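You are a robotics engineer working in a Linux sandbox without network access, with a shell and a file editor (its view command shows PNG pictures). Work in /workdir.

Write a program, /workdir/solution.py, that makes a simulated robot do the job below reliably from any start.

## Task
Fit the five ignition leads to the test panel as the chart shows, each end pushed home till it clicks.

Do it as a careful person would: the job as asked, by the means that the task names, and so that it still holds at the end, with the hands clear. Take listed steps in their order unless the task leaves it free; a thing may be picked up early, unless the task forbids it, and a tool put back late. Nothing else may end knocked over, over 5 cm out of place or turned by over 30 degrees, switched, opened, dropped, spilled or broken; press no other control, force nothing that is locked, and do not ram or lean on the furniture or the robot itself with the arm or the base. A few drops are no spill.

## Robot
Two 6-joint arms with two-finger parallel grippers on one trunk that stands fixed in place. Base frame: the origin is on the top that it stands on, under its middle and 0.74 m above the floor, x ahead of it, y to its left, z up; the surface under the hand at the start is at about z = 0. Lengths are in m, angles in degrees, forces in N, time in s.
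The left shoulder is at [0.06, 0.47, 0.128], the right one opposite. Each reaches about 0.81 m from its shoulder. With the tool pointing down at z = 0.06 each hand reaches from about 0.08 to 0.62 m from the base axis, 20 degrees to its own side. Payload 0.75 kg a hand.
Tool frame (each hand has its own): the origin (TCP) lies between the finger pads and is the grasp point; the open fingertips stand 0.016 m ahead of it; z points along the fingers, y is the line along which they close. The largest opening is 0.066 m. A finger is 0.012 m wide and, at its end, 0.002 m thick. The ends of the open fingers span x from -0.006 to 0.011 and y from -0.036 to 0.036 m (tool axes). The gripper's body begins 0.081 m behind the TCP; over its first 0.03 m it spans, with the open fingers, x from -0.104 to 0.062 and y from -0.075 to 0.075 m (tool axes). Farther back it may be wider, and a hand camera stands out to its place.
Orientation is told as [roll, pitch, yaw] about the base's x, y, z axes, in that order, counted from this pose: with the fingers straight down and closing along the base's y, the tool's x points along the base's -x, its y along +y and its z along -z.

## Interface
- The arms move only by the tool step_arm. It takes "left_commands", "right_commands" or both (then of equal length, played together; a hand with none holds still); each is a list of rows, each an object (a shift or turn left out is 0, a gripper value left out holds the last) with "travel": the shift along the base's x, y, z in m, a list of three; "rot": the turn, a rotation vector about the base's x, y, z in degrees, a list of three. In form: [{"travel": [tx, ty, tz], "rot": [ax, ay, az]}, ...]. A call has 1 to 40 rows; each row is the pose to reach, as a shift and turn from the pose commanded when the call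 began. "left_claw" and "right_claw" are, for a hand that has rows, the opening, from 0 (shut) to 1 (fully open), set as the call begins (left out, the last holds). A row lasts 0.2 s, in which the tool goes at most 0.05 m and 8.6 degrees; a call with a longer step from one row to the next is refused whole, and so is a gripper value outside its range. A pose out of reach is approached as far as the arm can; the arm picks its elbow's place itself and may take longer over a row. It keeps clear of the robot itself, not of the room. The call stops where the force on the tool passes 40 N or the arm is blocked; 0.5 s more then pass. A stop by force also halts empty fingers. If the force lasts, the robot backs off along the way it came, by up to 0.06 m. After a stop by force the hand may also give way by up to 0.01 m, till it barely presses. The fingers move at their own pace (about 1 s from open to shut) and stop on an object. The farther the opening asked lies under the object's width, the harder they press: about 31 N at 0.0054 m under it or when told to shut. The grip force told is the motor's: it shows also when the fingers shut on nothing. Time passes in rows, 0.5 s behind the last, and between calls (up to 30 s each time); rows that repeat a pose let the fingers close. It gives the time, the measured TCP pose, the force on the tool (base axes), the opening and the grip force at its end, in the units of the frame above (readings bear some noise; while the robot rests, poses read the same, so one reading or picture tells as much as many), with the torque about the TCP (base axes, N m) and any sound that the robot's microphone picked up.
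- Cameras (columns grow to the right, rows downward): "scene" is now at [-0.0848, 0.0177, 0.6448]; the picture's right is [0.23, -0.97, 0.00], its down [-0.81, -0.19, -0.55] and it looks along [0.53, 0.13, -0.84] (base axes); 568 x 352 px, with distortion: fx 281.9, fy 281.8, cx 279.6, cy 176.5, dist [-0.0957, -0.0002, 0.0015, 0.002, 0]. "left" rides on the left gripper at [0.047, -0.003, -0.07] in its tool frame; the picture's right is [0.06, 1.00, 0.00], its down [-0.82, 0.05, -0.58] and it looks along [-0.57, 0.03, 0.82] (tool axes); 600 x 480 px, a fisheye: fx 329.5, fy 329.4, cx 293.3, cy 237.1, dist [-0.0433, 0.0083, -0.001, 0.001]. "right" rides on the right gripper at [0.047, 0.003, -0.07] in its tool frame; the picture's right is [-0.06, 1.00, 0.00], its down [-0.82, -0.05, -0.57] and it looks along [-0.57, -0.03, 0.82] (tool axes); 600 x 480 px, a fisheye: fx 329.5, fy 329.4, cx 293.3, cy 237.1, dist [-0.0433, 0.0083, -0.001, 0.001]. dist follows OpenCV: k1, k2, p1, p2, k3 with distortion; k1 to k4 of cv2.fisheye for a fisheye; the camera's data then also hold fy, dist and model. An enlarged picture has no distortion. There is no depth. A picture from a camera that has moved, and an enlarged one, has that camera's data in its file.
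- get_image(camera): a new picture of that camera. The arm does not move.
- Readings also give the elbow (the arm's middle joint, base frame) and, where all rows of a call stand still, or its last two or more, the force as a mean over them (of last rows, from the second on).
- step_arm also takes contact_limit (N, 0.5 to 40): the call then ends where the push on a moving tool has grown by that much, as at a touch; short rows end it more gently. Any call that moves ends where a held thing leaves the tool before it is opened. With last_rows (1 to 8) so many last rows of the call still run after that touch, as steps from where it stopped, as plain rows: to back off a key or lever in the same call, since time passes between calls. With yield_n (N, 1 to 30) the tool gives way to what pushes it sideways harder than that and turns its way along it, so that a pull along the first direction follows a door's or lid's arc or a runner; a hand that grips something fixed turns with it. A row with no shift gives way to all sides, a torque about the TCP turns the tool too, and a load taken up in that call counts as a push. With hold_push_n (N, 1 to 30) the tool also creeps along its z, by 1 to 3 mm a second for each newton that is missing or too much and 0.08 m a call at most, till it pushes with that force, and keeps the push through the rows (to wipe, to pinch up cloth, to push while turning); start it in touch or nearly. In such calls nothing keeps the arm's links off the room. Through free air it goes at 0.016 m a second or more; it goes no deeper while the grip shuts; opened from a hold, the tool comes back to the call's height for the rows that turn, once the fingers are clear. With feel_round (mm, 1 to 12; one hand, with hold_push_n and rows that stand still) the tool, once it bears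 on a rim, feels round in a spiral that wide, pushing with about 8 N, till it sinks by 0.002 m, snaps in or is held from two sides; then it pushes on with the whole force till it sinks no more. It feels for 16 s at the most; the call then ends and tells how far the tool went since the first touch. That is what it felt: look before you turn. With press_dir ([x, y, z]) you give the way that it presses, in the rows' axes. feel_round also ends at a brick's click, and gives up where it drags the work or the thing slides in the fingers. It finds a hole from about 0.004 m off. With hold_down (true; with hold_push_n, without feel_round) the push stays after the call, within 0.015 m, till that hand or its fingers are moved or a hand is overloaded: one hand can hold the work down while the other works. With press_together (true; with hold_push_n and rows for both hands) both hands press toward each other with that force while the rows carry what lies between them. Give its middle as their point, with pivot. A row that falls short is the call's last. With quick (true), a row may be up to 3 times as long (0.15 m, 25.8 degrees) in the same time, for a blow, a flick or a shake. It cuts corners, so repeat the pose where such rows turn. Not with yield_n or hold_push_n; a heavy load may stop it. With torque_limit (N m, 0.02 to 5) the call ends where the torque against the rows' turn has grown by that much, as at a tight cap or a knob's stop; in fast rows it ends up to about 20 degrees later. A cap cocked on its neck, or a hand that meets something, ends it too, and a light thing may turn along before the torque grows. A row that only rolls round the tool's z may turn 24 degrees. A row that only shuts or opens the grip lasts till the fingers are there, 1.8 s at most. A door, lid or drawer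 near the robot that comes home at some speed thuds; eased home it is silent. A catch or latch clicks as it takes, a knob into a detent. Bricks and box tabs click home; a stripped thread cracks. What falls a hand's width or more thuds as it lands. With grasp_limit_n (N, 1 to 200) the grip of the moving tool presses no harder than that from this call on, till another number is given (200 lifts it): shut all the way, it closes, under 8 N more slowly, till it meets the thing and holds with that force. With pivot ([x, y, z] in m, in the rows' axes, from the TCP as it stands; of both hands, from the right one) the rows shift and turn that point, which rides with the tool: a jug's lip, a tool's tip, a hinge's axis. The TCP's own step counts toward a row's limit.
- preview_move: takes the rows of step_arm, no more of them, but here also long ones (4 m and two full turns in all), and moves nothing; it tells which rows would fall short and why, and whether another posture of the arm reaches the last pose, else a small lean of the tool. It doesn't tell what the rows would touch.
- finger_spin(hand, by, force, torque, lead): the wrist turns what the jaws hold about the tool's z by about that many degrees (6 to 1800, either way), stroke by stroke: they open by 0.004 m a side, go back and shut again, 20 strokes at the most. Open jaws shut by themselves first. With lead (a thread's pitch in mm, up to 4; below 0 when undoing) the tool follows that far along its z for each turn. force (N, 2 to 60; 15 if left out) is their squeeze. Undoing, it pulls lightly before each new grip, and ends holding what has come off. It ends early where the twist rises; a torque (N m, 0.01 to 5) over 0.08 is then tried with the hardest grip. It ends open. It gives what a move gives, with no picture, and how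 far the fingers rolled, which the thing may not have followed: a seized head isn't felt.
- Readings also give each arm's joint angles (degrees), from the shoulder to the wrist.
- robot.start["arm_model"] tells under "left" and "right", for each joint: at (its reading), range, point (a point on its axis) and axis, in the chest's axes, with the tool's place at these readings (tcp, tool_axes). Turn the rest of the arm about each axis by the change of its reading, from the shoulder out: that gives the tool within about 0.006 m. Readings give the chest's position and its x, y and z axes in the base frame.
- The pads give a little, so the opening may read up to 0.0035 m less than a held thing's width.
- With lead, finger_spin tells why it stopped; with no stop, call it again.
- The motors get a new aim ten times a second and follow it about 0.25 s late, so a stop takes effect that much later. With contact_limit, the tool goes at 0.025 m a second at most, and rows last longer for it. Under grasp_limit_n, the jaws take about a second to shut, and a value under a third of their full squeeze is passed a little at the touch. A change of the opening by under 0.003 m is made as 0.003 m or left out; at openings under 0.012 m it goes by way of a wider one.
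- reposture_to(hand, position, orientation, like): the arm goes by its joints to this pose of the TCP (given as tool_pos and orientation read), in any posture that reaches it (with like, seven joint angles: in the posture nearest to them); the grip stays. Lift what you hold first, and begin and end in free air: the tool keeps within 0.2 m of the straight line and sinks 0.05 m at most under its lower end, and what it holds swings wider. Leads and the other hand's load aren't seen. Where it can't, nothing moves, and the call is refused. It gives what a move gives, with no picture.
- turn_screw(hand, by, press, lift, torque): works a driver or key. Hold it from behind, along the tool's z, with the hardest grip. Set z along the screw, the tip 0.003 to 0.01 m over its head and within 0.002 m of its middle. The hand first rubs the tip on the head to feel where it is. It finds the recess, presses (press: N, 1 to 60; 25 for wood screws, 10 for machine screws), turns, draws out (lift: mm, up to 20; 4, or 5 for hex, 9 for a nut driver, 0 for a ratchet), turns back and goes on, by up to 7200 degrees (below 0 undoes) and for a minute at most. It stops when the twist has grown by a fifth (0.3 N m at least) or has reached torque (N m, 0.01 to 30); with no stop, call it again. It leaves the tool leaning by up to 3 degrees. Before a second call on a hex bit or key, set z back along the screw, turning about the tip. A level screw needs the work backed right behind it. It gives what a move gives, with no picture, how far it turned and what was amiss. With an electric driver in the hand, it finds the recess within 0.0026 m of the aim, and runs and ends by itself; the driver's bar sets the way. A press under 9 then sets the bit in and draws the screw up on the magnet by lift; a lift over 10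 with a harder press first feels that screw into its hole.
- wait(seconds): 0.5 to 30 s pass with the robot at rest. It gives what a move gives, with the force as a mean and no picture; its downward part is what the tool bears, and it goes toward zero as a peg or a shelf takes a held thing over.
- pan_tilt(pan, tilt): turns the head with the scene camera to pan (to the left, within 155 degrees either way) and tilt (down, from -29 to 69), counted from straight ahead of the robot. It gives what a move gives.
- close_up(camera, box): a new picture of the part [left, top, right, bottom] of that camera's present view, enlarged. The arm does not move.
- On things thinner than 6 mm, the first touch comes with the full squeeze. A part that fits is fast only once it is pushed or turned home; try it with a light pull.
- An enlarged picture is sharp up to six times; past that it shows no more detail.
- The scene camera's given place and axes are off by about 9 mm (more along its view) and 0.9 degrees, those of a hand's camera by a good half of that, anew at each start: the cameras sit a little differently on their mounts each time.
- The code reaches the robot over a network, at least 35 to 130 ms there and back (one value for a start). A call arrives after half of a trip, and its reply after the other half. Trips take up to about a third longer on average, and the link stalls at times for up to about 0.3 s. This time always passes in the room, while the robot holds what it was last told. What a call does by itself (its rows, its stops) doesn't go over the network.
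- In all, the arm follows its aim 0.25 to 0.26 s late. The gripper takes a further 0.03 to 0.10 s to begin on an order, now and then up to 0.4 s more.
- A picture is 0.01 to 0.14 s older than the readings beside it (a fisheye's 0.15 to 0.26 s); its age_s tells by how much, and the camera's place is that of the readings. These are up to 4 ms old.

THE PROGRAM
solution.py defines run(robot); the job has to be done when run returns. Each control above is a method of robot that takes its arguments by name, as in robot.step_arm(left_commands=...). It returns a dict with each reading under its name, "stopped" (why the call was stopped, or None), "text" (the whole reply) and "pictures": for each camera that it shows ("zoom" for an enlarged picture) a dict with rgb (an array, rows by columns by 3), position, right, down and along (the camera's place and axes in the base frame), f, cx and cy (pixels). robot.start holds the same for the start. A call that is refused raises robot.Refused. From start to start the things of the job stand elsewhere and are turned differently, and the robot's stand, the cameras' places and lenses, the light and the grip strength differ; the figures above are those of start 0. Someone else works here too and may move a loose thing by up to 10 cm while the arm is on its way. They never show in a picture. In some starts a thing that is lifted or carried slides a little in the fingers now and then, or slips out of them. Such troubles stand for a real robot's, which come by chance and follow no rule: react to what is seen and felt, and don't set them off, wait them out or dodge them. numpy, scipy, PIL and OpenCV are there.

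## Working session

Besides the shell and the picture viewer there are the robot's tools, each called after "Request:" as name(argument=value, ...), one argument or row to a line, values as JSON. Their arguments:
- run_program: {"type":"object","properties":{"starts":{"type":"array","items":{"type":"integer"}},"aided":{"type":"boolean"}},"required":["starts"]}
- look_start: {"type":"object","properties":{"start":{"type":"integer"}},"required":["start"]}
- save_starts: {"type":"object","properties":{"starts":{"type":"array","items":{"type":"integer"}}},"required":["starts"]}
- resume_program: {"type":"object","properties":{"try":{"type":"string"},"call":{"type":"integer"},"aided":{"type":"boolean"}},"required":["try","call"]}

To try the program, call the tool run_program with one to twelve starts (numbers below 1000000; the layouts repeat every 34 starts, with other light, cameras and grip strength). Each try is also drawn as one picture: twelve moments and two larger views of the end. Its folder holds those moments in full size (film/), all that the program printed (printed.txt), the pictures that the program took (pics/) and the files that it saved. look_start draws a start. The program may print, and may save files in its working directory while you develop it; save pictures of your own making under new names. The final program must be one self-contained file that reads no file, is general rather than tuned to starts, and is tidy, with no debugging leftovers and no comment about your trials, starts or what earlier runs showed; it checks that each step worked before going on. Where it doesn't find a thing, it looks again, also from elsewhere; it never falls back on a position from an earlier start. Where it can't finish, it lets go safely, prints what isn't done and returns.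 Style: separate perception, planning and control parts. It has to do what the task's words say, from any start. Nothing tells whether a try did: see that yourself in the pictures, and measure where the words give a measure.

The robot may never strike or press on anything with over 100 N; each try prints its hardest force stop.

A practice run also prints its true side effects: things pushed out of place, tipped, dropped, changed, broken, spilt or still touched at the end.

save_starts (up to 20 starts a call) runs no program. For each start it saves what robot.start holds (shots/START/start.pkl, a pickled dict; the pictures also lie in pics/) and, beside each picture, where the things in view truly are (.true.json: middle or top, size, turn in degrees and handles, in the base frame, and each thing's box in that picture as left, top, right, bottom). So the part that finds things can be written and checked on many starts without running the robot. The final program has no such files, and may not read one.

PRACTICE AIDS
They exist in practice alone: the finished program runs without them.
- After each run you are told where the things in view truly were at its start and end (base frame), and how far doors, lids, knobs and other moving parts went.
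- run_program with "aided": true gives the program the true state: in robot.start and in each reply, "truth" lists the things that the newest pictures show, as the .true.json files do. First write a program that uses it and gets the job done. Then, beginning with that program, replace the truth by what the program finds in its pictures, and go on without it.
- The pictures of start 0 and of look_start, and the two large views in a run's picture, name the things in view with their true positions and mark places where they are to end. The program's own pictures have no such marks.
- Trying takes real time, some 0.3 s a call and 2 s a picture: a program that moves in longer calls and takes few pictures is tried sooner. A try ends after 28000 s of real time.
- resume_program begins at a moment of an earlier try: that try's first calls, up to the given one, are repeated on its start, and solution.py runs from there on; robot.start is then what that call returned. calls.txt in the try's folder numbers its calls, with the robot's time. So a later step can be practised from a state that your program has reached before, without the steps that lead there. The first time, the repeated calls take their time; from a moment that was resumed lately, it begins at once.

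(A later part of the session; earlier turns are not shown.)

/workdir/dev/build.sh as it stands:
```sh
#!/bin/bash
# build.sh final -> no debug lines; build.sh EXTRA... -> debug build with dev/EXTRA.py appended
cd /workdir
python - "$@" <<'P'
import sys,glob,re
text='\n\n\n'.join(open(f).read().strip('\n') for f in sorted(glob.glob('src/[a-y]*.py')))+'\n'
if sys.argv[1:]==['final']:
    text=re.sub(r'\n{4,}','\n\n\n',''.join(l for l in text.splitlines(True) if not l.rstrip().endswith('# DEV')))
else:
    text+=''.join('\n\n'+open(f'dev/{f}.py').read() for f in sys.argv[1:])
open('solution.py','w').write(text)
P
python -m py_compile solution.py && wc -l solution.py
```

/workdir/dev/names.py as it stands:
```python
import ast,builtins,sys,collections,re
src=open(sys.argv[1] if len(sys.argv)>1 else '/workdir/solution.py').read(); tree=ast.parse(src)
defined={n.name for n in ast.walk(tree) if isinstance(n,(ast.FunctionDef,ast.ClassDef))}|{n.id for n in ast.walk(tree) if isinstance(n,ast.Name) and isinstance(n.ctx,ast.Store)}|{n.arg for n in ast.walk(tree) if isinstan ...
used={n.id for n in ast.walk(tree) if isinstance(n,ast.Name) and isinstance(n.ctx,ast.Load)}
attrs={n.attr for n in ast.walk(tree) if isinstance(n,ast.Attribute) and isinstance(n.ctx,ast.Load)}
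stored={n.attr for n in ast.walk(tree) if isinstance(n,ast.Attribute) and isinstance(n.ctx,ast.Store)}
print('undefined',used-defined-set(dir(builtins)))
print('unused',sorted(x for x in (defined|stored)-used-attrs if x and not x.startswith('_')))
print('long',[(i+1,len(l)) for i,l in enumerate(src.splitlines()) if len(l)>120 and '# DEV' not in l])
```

Request:
run_program(
  starts=[317,318,319,320,321,322,323,324,325,327,328,329],
)

```text
start 317: the program ran to its end; ended at 605 s after 328 calls; force stops 0; side effects: none; picture: runs/039_start317/film.png
truly, at the start (base frame, m): orange plug lead middle [0.154, 0.139, 0.003]; orange tower plug middle [0.242, 0.225, 0.008], turned -55.0 degrees; spark plug boot middle [0.266, 0.19, 0.009], turned -55.0 degrees; orange plug lead middle [0.192, 0.322, 0.003]; orange tower plug middle [0.315, 0.327, 0.008], turned -97.0 degrees; spark plug boot middle [0.31, 0.285, 0.009], turned -97.0 degrees; orange plug lead middle [0.384, 0.359, 0.003]; orange tower plug middle [0.5, 0.389, 0.008], turned -79.0 degrees; spark plug boot middle [0.508, 0.348, 0.009], turned -79.0 degrees; orange plug lead middle [0.416, -0.315, 0.003]; orange tower plug middle [0.535, -0.342, 0.008], turned -113.0 degrees; spark plug boot middle [0.519, -0.381, 0.009], turned -113.0 degrees; grey coil lead middle [0.154, -0.308, 0.003]; grey tower plug middle [0.258, -0.246, 0.008], turned -70.0 degrees; grey tower plug middle [0.273, -0.286, 0.008], turned -70.0 degrees
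truly, at the end (base frame, m): orange plug lead middle [0.274, 0.016, 0.036]; orange tower plug middle [0.374, -0.064, 0.049], turned -91.0 degrees; spark plug boot middle [0.378, 0.093, 0.062], turned -89.0 degrees; orange plug lead middle [0.279, 0.042, 0.055]; orange tower plug middle [0.374, -0.045, 0.088], turned -92.0 degrees; spark plug boot middle [0.378, 0.135, 0.062], turned -89.0 degrees; orange plug lead middle [0.27, -0.02, 0.077]; orange tower plug middle [0.374, -0.086, 0.107], turned -90.0 degrees; spark plug boot middle [0.378, 0.051, 0.062], turned -90.0 degrees; orange plug lead middle [0.267, -0.044, 0.047]; orange tower plug middle [0.374, -0.104, 0.067], turned -91.0 degrees; spark plug boot middle [0.378, 0.009, 0.062], turned -90.0 degrees; grey coil lead middle [0.264, -0.114, 0.055]; grey tower plug middle [0.374, -0.163, 0.07], turned -91.0 degrees; grey tower plug middle [0.374, -0.075, 0.078], turned -91.0 degrees; short shaft middle [0.32, -0.717, 0.046], turned -90.0 degrees
All five leads are fitted.
real 711 s, in calls 657 s, cpu 48 s

start 318: the program ran to its end; ended at 726 s after 403 calls; force stops 0; side effects: none; picture: runs/039_start318/film.png
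truly, at the start (base frame, m): orange plug lead middle [0.344, 0.196, 0.003]; orange tower plug middle [0.466, 0.223, 0.008], turned -96.0 degrees; spark plug boot middle [0.462, 0.181, 0.009], turned -96.0 degrees; orange plug lead middle [0.136, 0.277, 0.005]; orange tower plug middle [0.26, 0.287, 0.008], turned -95.0 degrees; spark plug boot middle [0.252, 0.232, 0.009], turned -101.0 degrees; orange plug lead middle [0.235, 0.229, 0.003]; orange tower plug middle [0.35, 0.271, 0.008], turned -81.0 degrees; spark plug boot middle [0.358, 0.23, 0.009], turned -80.0 degrees; orange plug lead middle [0.282, -0.4, 0.009]; orange tower plug middle [0.38, -0.474, 0.008], turned 61.0 degrees; spark plug boot middle [0.392, -0.447, 0.008], turned 56.0 degrees; grey coil lead middle [0.294, -0.338, 0.003]; grey tower plug middle [0.407, -0.299, 0.008], turned -80.0 degrees; grey tower plug middle [0.412, -0.32, 0.008], turned -73.0 degrees
truly, at the end (base frame, m): orange plug lead middle [0.223, -0.032, 0.041]; orange tower plug middle [0.324, -0.114, 0.049], turned -92.0 degrees; spark plug boot middle [0.328, 0.043, 0.062], turned -89.0 degrees; orange plug lead middle [0.228, -0.007, 0.059]; orange tower plug middle [0.324, -0.095, 0.089], turned -92.0 degrees; spark plug boot middle [0.327, 0.085, 0.062], turned -89.0 degrees; orange plug lead middle [0.22, -0.065, 0.081]; orange tower plug middle [0.324, -0.135, 0.107], turned -92.0 degrees; spark plug boot middle [0.328, 0.001, 0.062], turned -90.0 degrees; orange plug lead middle [0.208, -0.098, 0.051]; orange tower plug middle [0.323, -0.154, 0.067], turned 90.0 degrees; spark plug boot middle [0.328, -0.041, 0.062], turned 90.0 degrees; grey coil lead middle [0.213, -0.165, 0.057]; grey tower plug middle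 [0.324, -0.213, 0.07], turned -90.0 degrees; grey tower plug middle [0.324, -0.125, 0.078], turned -89.0 degrees; short shaft middle [0.27, -0.767, 0.046], turned -90.0 degrees
All five leads are fitted.
real 866 s, in calls 777 s, cpu 71 s

start 319: the program ran to its end; ended at 716 s after 391 calls; force stops 0; side effects: none; picture: runs/039_start319/film.png
truly, at the start (base frame, m): orange plug lead middle [0.253, 0.232, 0.003]; orange tower plug middle [0.37, 0.187, 0.008], turned -120.0 degrees; spark plug boot middle [0.342, 0.153, 0.009], turned -118.0 degrees; orange plug lead middle [0.202, 0.26, 0.007]; orange tower plug middle [0.319, 0.304, 0.008], turned -80.0 degrees; spark plug boot middle [0.325, 0.236, 0.009], turned -89.0 degrees; orange plug lead middle [0.316, 0.42, 0.003]; orange tower plug middle [0.425, 0.364, 0.008], turned -127.0 degrees; spark plug boot middle [0.4, 0.33, 0.009], turned -127.0 degrees; orange plug lead middle [0.36, -0.442, 0.003]; orange tower plug middle [0.467, -0.382, 0.008], turned -70.0 degrees; spark plug boot middle [0.481, -0.421, 0.009], turned -70.0 degrees; grey coil lead middle [0.121, -0.133, 0.003]; grey tower plug middle [0.23, -0.184, 0.008], turned -125.0 degrees; grey tower plug middle [0.206, -0.219, 0.008], turned -125.0 degrees
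truly, at the end (base frame, m): orange plug lead middle [0.229, -0.007, 0.057]; orange tower plug middle [0.324, -0.095, 0.088], turned -92.0 degrees; spark plug boot middle [0.328, 0.085, 0.062], turned -89.0 degrees; orange plug lead middle [0.224, -0.033, 0.038]; orange tower plug middle [0.324, -0.114, 0.049], turned -91.0 degrees; spark plug boot middle [0.328, 0.043, 0.062], turned -89.0 degrees; orange plug lead middle [0.22, -0.066, 0.077]; orange tower plug middle [0.323, -0.135, 0.107], turned -92.0 degrees; spark plug boot middle [0.328, 0.001, 0.062], turned -90.0 degrees; orange plug lead middle [0.217, -0.094, 0.046]; orange tower plug middle [0.324, -0.154, 0.067], turned -91.0 degrees; spark plug boot middle [0.328, -0.041, 0.062], turned -90.0 degrees; grey coil lead middle [0.214, -0.164, 0.055]; grey tower plug middle [0.324, -0.213, 0.07], turned -90.0 degrees; grey tower plug middle [0.324, -0.125, 0.078], turned -90.0 degrees; short shaft middle [0.27, -0.767, 0.046], turned -90.0 degrees
All five leads are fitted.
real 822 s, in calls 751 s, cpu 59 s

start 320: the program ran to its end; ended at 603 s after 338 calls; force stops 0; side effects: none; picture: runs/039_start320/film.png
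truly, at the start (base frame, m): orange plug lead middle [0.189, 0.23, 0.003]; orange tower plug middle [0.312, 0.24, 0.008], turned -95.0 degrees; spark plug boot middle [0.308, 0.198, 0.009], turned -95.0 degrees; orange plug lead middle [0.365, 0.421, 0.008]; orange tower plug middle [0.476, 0.373, 0.008], turned -123.0 degrees; spark plug boot middle [0.454, 0.338, 0.009], turned -123.0 degrees; orange plug lead middle [0.262, 0.434, 0.003]; orange tower plug middle [0.381, 0.465, 0.008], turned -85.0 degrees; spark plug boot middle [0.384, 0.423, 0.009], turned -85.0 degrees; orange plug lead middle [0.377, -0.192, 0.003]; orange tower plug middle [0.499, -0.19, 0.008], turned -99.0 degrees; spark plug boot middle [0.493, -0.231, 0.009], turned -99.0 degrees; grey coil lead middle [0.235, -0.031, 0.003]; grey tower plug middle [0.353, -0.055, 0.008], turned -112.0 degrees; grey tower plug middle [0.338, -0.094, 0.008], turned -112.0 degrees; short shaft middle [0.37, -0.617, 0.046], turned -90.0 degrees
truly, at the end (base frame, m): orange plug lead middle [0.323, 0.116, 0.042]; orange tower plug middle [0.424, 0.036, 0.049], turned -92.0 degrees; spark plug boot middle [0.428, 0.193, 0.062], turned -90.0 degrees; orange plug lead middle [0.33, 0.146, 0.055]; orange tower plug middle [0.424, 0.054, 0.088], turned -91.0 degrees; spark plug boot middle [0.428, 0.235, 0.062], turned -89.0 degrees; orange plug lead middle [0.32, 0.082, 0.076]; orange tower plug middle [0.424, 0.014, 0.107], turned -91.0 degrees; spark plug boot middle [0.428, 0.151, 0.062], turned -89.0 degrees; orange plug lead middle [0.316, 0.056, 0.048]; orange tower plug middle [0.424, -0.004, 0.067], turned -91.0 degrees; spark plug boot middle [0.428, 0.109, 0.062], turned -89.0 degrees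; grey coil lead middle [0.313, -0.015, 0.055]; grey tower plug middle [0.424, -0.063, 0.07], turned -91.0 degrees; grey tower plug middle [0.424, 0.025, 0.078], turned -89.0 degrees; short shaft middle [0.37, -0.617, 0.046], turned -90.0 degrees
All five leads are fitted.
real 756 s, in calls 694 s, cpu 52 s

start 321: the program ran to its end; ended at 657 s after 360 calls; force stops 0; side effects: none; picture: runs/039_start321/film.png
truly, at the start (base frame, m): orange plug lead middle [0.24, 0.258, 0.003]; orange tower plug middle [0.362, 0.245, 0.008], turned -106.0 degrees; spark plug boot middle [0.35, 0.204, 0.009], turned -106.0 degrees; orange plug lead middle [0.348, 0.378, 0.006]; orange tower plug middle [0.44, 0.305, 0.008], turned -135.0 degrees; spark plug boot middle [0.456, 0.324, 0.009], turned -110.0 degrees; orange plug lead middle [0.454, 0.423, 0.003]; orange tower plug middle [0.572, 0.457, 0.008], turned -83.0 degrees; spark plug boot middle [0.578, 0.415, 0.009], turned -85.0 degrees; orange plug lead middle [0.41, -0.219, 0.003]; orange tower plug middle [0.532, -0.231, 0.008], turned -105.0 degrees; spark plug boot middle [0.521, -0.271, 0.009], turned -105.0 degrees; grey coil lead middle [0.297, -0.048, 0.003]; grey tower plug middle [0.41, -0.089, 0.008], turned -120.0 degrees; grey tower plug middle [0.389, -0.125, 0.008], turned -120.0 degrees
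truly, at the end (base frame, m): orange plug lead middle [0.325, 0.066, 0.036]; orange tower plug middle [0.424, -0.014, 0.049], turned -91.0 degrees; spark plug boot middle [0.428, 0.143, 0.062], turned -90.0 degrees; orange plug lead middle [0.329, 0.092, 0.055]; orange tower plug middle [0.424, 0.005, 0.088], turned -92.0 degrees; spark plug boot middle [0.428, 0.185, 0.062], turned -89.0 degrees; orange plug lead middle [0.32, 0.032, 0.076]; orange tower plug middle [0.424, -0.036, 0.107], turned -90.0 degrees; spark plug boot middle [0.428, 0.101, 0.062], turned -90.0 degrees; orange plug lead middle [0.316, 0.006, 0.049]; orange tower plug middle [0.423, -0.054, 0.067], turned -92.0 degrees; spark plug boot middle [0.428, 0.059, 0.062], turned -89.0 degrees; grey coil lead middle [0.313, -0.065, 0.056]; grey tower plug middle [0.424, -0.113, 0.07], turned -91.0 degrees; grey tower plug middle [0.424, -0.025, 0.078], turned -90.0 degrees; ball bearing middle [0.245, -0.635, 0.007], turned -90.0 degrees
All five leads are fitted.
real 783 s, in calls 712 s, cpu 59 s

start 322: the program ran to its end; ended at 673 s after 347 calls; force stops 0; side effects: none; picture: runs/039_start322/film.png
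truly, at the start (base frame, m): orange plug lead middle [0.22, 0.061, 0.003]; orange tower plug middle [0.312, 0.141, 0.008], turned -59.0 degrees; spark plug boot middle [0.334, 0.105, 0.009], turned -59.0 degrees; orange plug lead middle [0.426, 0.278, 0.003]; orange tower plug middle [0.547, 0.292, 0.008], turned -93.0 degrees; spark plug boot middle [0.545, 0.25, 0.009], turned -93.0 degrees; orange plug lead middle [0.426, 0.402, 0.003]; orange tower plug middle [0.547, 0.382, 0.008], turned -109.0 degrees; spark plug boot middle [0.534, 0.342, 0.009], turned -109.0 degrees; orange plug lead middle [0.269, -0.475, 0.003]; orange tower plug middle [0.376, -0.415, 0.008], turned -71.0 degrees; spark plug boot middle [0.39, -0.455, 0.009], turned -71.0 degrees; grey coil lead middle [0.216, -0.235, 0.003]; grey tower plug middle [0.314, -0.164, 0.008], turned -64.0 degrees; grey tower plug middle [0.333, -0.201, 0.008], turned -64.0 degrees
truly, at the end (base frame, m): orange plug lead middle [0.324, -0.035, 0.039]; orange tower plug middle [0.424, -0.114, 0.049], turned -91.0 degrees; spark plug boot middle [0.428, 0.043, 0.062], turned -89.0 degrees; orange plug lead middle [0.329, -0.007, 0.058]; orange tower plug middle [0.424, -0.095, 0.089], turned -93.0 degrees; spark plug boot middle [0.427, 0.085, 0.062], turned -89.0 degrees; orange plug lead middle [0.32, -0.068, 0.077]; orange tower plug middle [0.424, -0.135, 0.107], turned -95.0 degrees; spark plug boot middle [0.428, 0.001, 0.062], turned -90.0 degrees; orange plug lead middle [0.316, -0.095, 0.048]; orange tower plug middle [0.424, -0.154, 0.068], turned -91.0 degrees; spark plug boot middle [0.428, -0.041, 0.062], turned -89.0 degrees; grey coil lead middle [0.314, -0.164, 0.053]; grey tower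 plug middle [0.424, -0.213, 0.07], turned -90.0 degrees; grey tower plug middle [0.424, -0.125, 0.078], turned -89.0 degrees; ball bearing middle [0.245, -0.735, 0.007], turned -90.0 degrees
All five leads are fitted.
real 787 s, in calls 716 s, cpu 52 s

start 323: the program ran to its end; ended at 626 s after 337 calls; force stops 0; side effects: none; picture: runs/039_start323/film.png
truly, at the start (base frame, m): orange plug lead middle [0.308, 0.103, 0.003]; orange tower plug middle [0.395, 0.189, 0.008], turned -55.0 degrees; spark plug boot middle [0.419, 0.155, 0.009], turned -55.0 degrees; orange plug lead middle [0.385, 0.306, 0.003]; orange tower plug middle [0.506, 0.326, 0.008], turned -90.0 degrees; spark plug boot middle [0.506, 0.284, 0.009], turned -90.0 degrees; orange plug lead middle [0.208, 0.301, 0.003]; orange tower plug middle [0.301, 0.382, 0.008], turned -59.0 degrees; spark plug boot middle [0.323, 0.346, 0.009], turned -59.0 degrees; orange plug lead middle [0.27, -0.496, 0.003]; orange tower plug middle [0.357, -0.41, 0.008], turned -55.0 degrees; spark plug boot middle [0.381, -0.444, 0.009], turned -55.0 degrees; grey coil lead middle [0.288, -0.295, 0.003]; grey tower plug middle [0.401, -0.253, 0.008], turned -79.0 degrees; grey tower plug middle [0.409, -0.294, 0.008], turned -79.0 degrees
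truly, at the end (base frame, m): orange plug lead middle [0.324, -0.034, 0.039]; orange tower plug middle [0.424, -0.114, 0.049], turned -92.0 degrees; spark plug boot middle [0.428, 0.043, 0.062], turned -89.0 degrees; orange plug lead middle [0.329, -0.008, 0.058]; orange tower plug middle [0.424, -0.095, 0.088], turned -92.0 degrees; spark plug boot middle [0.427, 0.085, 0.062], turned -89.0 degrees; orange plug lead middle [0.32, -0.066, 0.078]; orange tower plug middle [0.424, -0.135, 0.107], turned -96.0 degrees; spark plug boot middle [0.428, 0.001, 0.062], turned -90.0 degrees; orange plug lead middle [0.317, -0.094, 0.047]; orange tower plug middle [0.424, -0.154, 0.067], turned -90.0 degrees; spark plug boot middle [0.428, -0.041, 0.062], turned -89.0 degrees; grey coil lead middle [0.314, -0.164, 0.056]; grey tower plug middle [0.424, -0.213, 0.07], turned -90.0 degrees; grey tower plug middle [0.424, -0.125, 0.078], turned -90.0 degrees; ball bearing middle [0.245, -0.735, 0.007], turned -90.0 degrees
All five leads are fitted.
real 748 s, in calls 687 s, cpu 47 s

start 324: the program ran to its end; ended at 1253 s after 673 calls; force stops 0; side effects: none; picture: runs/039_start324/film.png
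truly, at the start (base frame, m): orange plug lead middle [0.219, 0.092, 0.003]; orange tower plug middle [0.324, 0.155, 0.008], turned -69.0 degrees; spark plug boot middle [0.34, 0.116, 0.009], turned -69.0 degrees; orange plug lead middle [0.392, 0.325, 0.005]; orange tower plug middle [0.494, 0.397, 0.008], turned -66.0 degrees; spark plug boot middle [0.517, 0.334, 0.009], turned -75.0 degrees; orange plug lead middle [0.392, 0.278, 0.005]; orange tower plug middle [0.513, 0.275, 0.008], turned -104.0 degrees; spark plug boot middle [0.51, 0.239, 0.009], turned -97.0 degrees; orange plug lead middle [0.214, -0.316, 0.003]; orange tower plug middle [0.336, -0.329, 0.008], turned -106.0 degrees; spark plug boot middle [0.325, -0.369, 0.009], turned -106.0 degrees; grey coil lead middle [0.338, -0.255, 0.003]; grey tower plug middle [0.454, -0.221, 0.008], turned -84.0 degrees; grey tower plug middle [0.459, -0.263, 0.008], turned -84.0 degrees
truly, at the end (base frame, m): orange plug lead middle [0.273, 0.015, 0.043]; orange tower plug middle [0.374, -0.064, 0.049], turned -91.0 degrees; spark plug boot middle [0.378, 0.093, 0.062], turned -89.0 degrees; orange plug lead middle [0.282, 0.057, 0.071]; orange tower plug middle [0.374, -0.045, 0.089], turned -91.0 degrees; spark plug boot middle [0.377, 0.135, 0.062], turned -89.0 degrees; orange plug lead middle [0.276, -0.026, 0.067]; orange tower plug middle [0.374, -0.085, 0.107], turned -106.0 degrees; spark plug boot middle [0.378, 0.051, 0.062], turned 91.0 degrees; orange plug lead middle [0.268, -0.044, 0.045]; orange tower plug middle [0.374, -0.104, 0.067], turned -91.0 degrees; spark plug boot middle [0.378, 0.009, 0.062], turned -90.0 degrees; grey coil lead middle [0.263, -0.115, 0.055]; grey tower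 plug middle [0.374, -0.163, 0.07], turned -90.0 degrees; grey tower plug middle [0.374, -0.075, 0.078], turned -89.0 degrees; short shaft middle [0.32, -0.717, 0.046], turned -90.0 degrees
Setback at socket white: the plug is no longer where it was seen
Setback at socket white: the plug is no longer where it was seen
Setback at socket white: the plug is no longer where it was seen
All five leads are fitted.
real 1383 s, in calls 1238 s, cpu 131 s

start 325: the program ran to its end; ended at 641 s after 338 calls; force stops 0; side effects: none; picture: runs/039_start325/film.png
truly, at the start (base frame, m): orange plug lead middle [0.394, 0.215, 0.003]; orange tower plug middle [0.514, 0.237, 0.008], turned -89.0 degrees; spark plug boot middle [0.515, 0.195, 0.009], turned -89.0 degrees; orange plug lead middle [0.414, 0.323, 0.003]; orange tower plug middle [0.537, 0.322, 0.008], turned -100.0 degrees; spark plug boot middle [0.529, 0.28, 0.009], turned -101.0 degrees; orange plug lead middle [0.304, 0.389, 0.003]; orange tower plug middle [0.426, 0.402, 0.008], turned -93.0 degrees; spark plug boot middle [0.424, 0.363, 0.009], turned -93.0 degrees; orange plug lead middle [0.42, -0.333, 0.003]; orange tower plug middle [0.535, -0.292, 0.008], turned -80.0 degrees; spark plug boot middle [0.542, -0.333, 0.009], turned -80.0 degrees; grey coil lead middle [0.2, -0.192, 0.003]; grey tower plug middle [0.316, -0.227, 0.008], turned -117.0 degrees; grey tower plug middle [0.297, -0.265, 0.008], turned -117.0 degrees
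truly, at the end (base frame, m): orange plug lead middle [0.324, -0.033, 0.038]; orange tower plug middle [0.424, -0.114, 0.049], turned -91.0 degrees; spark plug boot middle [0.428, 0.043, 0.062], turned -89.0 degrees; orange plug lead middle [0.329, -0.007, 0.059]; orange tower plug middle [0.424, -0.095, 0.089], turned -93.0 degrees; spark plug boot middle [0.428, 0.085, 0.062], turned -89.0 degrees; orange plug lead middle [0.32, -0.066, 0.08]; orange tower plug middle [0.424, -0.135, 0.107], turned -93.0 degrees; spark plug boot middle [0.428, 0.001, 0.062], turned -90.0 degrees; orange plug lead middle [0.316, -0.096, 0.049]; orange tower plug middle [0.424, -0.154, 0.067], turned -91.0 degrees; spark plug boot middle [0.428, -0.041, 0.062], turned -90.0 degrees; grey coil lead middle [0.313, -0.165, 0.055]; grey tower plug middle [0.424, -0.213, 0.07], turned -91.0 degrees; grey tower plug middle [0.424, -0.125, 0.078], turned -89.0 degrees; ball bearing middle [0.245, -0.735, 0.007], turned -90.0 degrees
Setback at socket blue: the plug cannot be fitted as it is held
All five leads are fitted.
real 743 s, in calls 678 s, cpu 52 s

start 327: the program ran to its end; ended at 648 s after 355 calls; force stops 0; side effects: none; picture: runs/039_start327/film.png
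truly, at the start (base frame, m): orange plug lead middle [0.227, 0.157, 0.003]; orange tower plug middle [0.336, 0.212, 0.008], turned -73.0 degrees; spark plug boot middle [0.349, 0.172, 0.009], turned -73.0 degrees; orange plug lead middle [0.353, 0.36, 0.003]; orange tower plug middle [0.472, 0.336, 0.008], turned -114.0 degrees; spark plug boot middle [0.455, 0.289, 0.009], turned -114.0 degrees; orange plug lead middle [0.439, 0.431, 0.003]; orange tower plug middle [0.56, 0.414, 0.008], turned -107.0 degrees; spark plug boot middle [0.549, 0.377, 0.009], turned -108.0 degrees; orange plug lead middle [0.321, -0.272, 0.003]; orange tower plug middle [0.443, -0.276, 0.008], turned -101.0 degrees; spark plug boot middle [0.435, -0.317, 0.009], turned -101.0 degrees; grey coil lead middle [0.28, -0.101, 0.003]; grey tower plug middle [0.395, -0.063, 0.008], turned -81.0 degrees; grey tower plug middle [0.401, -0.104, 0.008], turned -81.0 degrees
truly, at the end (base frame, m): orange plug lead middle [0.324, 0.066, 0.036]; orange tower plug middle [0.424, -0.014, 0.049], turned -90.0 degrees; spark plug boot middle [0.428, 0.143, 0.062], turned -89.0 degrees; orange plug lead middle [0.33, 0.092, 0.056]; orange tower plug middle [0.424, 0.005, 0.088], turned -92.0 degrees; spark plug boot middle [0.428, 0.185, 0.062], turned -89.0 degrees; orange plug lead middle [0.32, 0.032, 0.075]; orange tower plug middle [0.424, -0.035, 0.107], turned -91.0 degrees; spark plug boot middle [0.428, 0.101, 0.062], turned -90.0 degrees; orange plug lead middle [0.316, 0.005, 0.05]; orange tower plug middle [0.424, -0.054, 0.067], turned -90.0 degrees; spark plug boot middle [0.428, 0.059, 0.062], turned -89.0 degrees; grey coil lead middle [0.313, -0.065, 0.055]; grey tower plug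 middle [0.424, -0.113, 0.07], turned -91.0 degrees; grey tower plug middle [0.424, -0.025, 0.078], turned -90.0 degrees; ball bearing middle [0.245, -0.635, 0.007], turned -90.0 degrees
All five leads are fitted.
real 773 s, in calls 711 s, cpu 52 s

start 328: the program ran to its end; ended at 592 s after 325 calls; force stops 0; side effects: none; picture: runs/039_start328/film.png
truly, at the start (base frame, m): orange plug lead middle [0.225, 0.218, 0.003]; orange tower plug middle [0.335, 0.273, 0.008], turned -73.0 degrees; spark plug boot middle [0.347, 0.233, 0.009], turned -73.0 degrees; orange plug lead middle [0.397, 0.307, 0.003]; orange tower plug middle [0.518, 0.324, 0.008], turned -92.0 degrees; spark plug boot middle [0.517, 0.282, 0.009], turned -92.0 degrees; orange plug lead middle [0.355, 0.548, 0.003]; orange tower plug middle [0.474, 0.518, 0.008], turned -114.0 degrees; spark plug boot middle [0.457, 0.48, 0.009], turned -114.0 degrees; orange plug lead middle [0.366, -0.376, 0.003]; orange tower plug middle [0.468, -0.307, 0.008], turned -65.0 degrees; spark plug boot middle [0.485, -0.345, 0.009], turned -65.0 degrees; grey coil lead middle [0.35, -0.162, 0.003]; grey tower plug middle [0.463, -0.205, 0.008], turned -121.0 degrees; grey tower plug middle [0.441, -0.241, 0.008], turned -121.0 degrees
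truly, at the end (base frame, m): orange plug lead middle [0.324, 0.066, 0.035]; orange tower plug middle [0.424, -0.014, 0.049], turned -91.0 degrees; spark plug boot middle [0.428, 0.143, 0.062], turned -89.0 degrees; orange plug lead middle [0.329, 0.093, 0.056]; orange tower plug middle [0.424, 0.005, 0.088], turned -91.0 degrees; spark plug boot middle [0.428, 0.185, 0.062], turned -89.0 degrees; orange plug lead middle [0.32, 0.035, 0.079]; orange tower plug middle [0.424, -0.035, 0.107], turned -91.0 degrees; spark plug boot middle [0.428, 0.101, 0.062], turned -90.0 degrees; orange plug lead middle [0.317, 0.007, 0.048]; orange tower plug middle [0.424, -0.054, 0.067], turned -90.0 degrees; spark plug boot middle [0.428, 0.059, 0.062], turned -90.0 degrees; grey coil lead middle [0.313, -0.067, 0.063]; grey tower plug middle [0.424, -0.025, 0.078], turned 89.0 degrees; grey tower plug middle [0.424, -0.113, 0.07], turned 90.0 degrees; ball bearing middle [0.245, -0.635, 0.007], turned -90.0 degrees
All five leads are fitted.
real 723 s, in calls 651 s, cpu 54 s

start 329: the program ran to its end; ended at 677 s after 354 calls; force stops 0; side effects: none; picture: runs/039_start329/film.png
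truly, at the start (base frame, m): orange plug lead middle [0.439, 0.156, 0.003]; orange tower plug middle [0.554, 0.198, 0.008], turned -80.0 degrees; spark plug boot middle [0.562, 0.156, 0.009], turned -80.0 degrees; orange plug lead middle [0.426, 0.362, 0.003]; orange tower plug middle [0.547, 0.339, 0.008], turned -111.0 degrees; spark plug boot middle [0.532, 0.3, 0.009], turned -111.0 degrees; orange plug lead middle [0.26, 0.385, 0.003]; orange tower plug middle [0.375, 0.346, 0.008], turned -118.0 degrees; spark plug boot middle [0.366, 0.326, 0.009], turned -110.0 degrees; orange plug lead middle [0.413, -0.437, 0.003]; orange tower plug middle [0.534, -0.416, 0.008], turned -90.0 degrees; spark plug boot middle [0.534, -0.458, 0.009], turned -90.0 degrees; grey coil lead middle [0.439, -0.289, 0.003]; grey tower plug middle [0.559, -0.3, 0.008], turned -105.0 degrees; grey tower plug middle [0.548, -0.34, 0.008], turned -105.0 degrees
truly, at the end (base frame, m): orange plug lead middle [0.329, -0.007, 0.058]; orange tower plug middle [0.424, -0.095, 0.089], turned -93.0 degrees; spark plug boot middle [0.428, 0.085, 0.062], turned -89.0 degrees; orange plug lead middle [0.32, -0.067, 0.079]; orange tower plug middle [0.424, -0.135, 0.107], turned -93.0 degrees; spark plug boot middle [0.428, 0.001, 0.062], turned -90.0 degrees; orange plug lead middle [0.323, -0.034, 0.043]; orange tower plug middle [0.423, -0.114, 0.049], turned -92.0 degrees; spark plug boot middle [0.428, 0.043, 0.062], turned -89.0 degrees; orange plug lead middle [0.317, -0.094, 0.046]; orange tower plug middle [0.424, -0.154, 0.067], turned -91.0 degrees; spark plug boot middle [0.428, -0.041, 0.062], turned -90.0 degrees; grey coil lead middle [0.313, -0.167, 0.057]; grey tower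 plug middle [0.424, -0.213, 0.07], turned -91.0 degrees; grey tower plug middle [0.424, -0.125, 0.078], turned -90.0 degrees; ball bearing middle [0.245, -0.735, 0.007], turned -90.0 degrees
All five leads are fitted.
real 771 s, in calls 704 s, cpu 55 s
```

```bash
cd /workdir && dev/build.sh final && python dev/names.py; wc solution.py; grep -n -i -E "DEV|note\(|trial|start [0-9]|earlier run|debug|open\(|pickle|\.save|imwrite" solution.py | head -30
```

```text
2356 solution.py
undefined set()
unused ['run']
long []
  2356  13762 112767 solution.py
```

```bash
cd /workdir && cat dev/build.sh && wc -l src/*.py && diff -rq src dev/src039
```

```text
#!/bin/bash
# build.sh final -> no debug lines; build.sh EXTRA... -> debug build with dev/EXTRA.py appended
cd /workdir
python - "$@" <<'P'
import sys,glob,re
text='\n\n\n'.join(open(f).read().strip('\n') for f in sorted(glob.glob('src/[a-y]*.py')))+'\n'
if sys.argv[1:]==['final']:
    text=re.sub(r'\n{4,}','\n\n\n',''.join(l for l in text.splitlines(True) if not l.rstrip().endswith('# DEV')))
else:
    text+=''.join('\n\n'+open(f'dev/{f}.py').read() for f in sys.argv[1:])
open('solution.py','w').write(text)
P
python -m py_compile solution.py && wc -l solution.py
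   153 src/a_geometry.py
   117 src/b_parts.py
    75 src/bb_kinematics.py
   244 src/c_panel.py
   439 src/d_leads.py
   414 src/f_planning.py
   260 src/g_control.py
   265 src/h_look.py
   419 src/i_task.py
  2386 total
```

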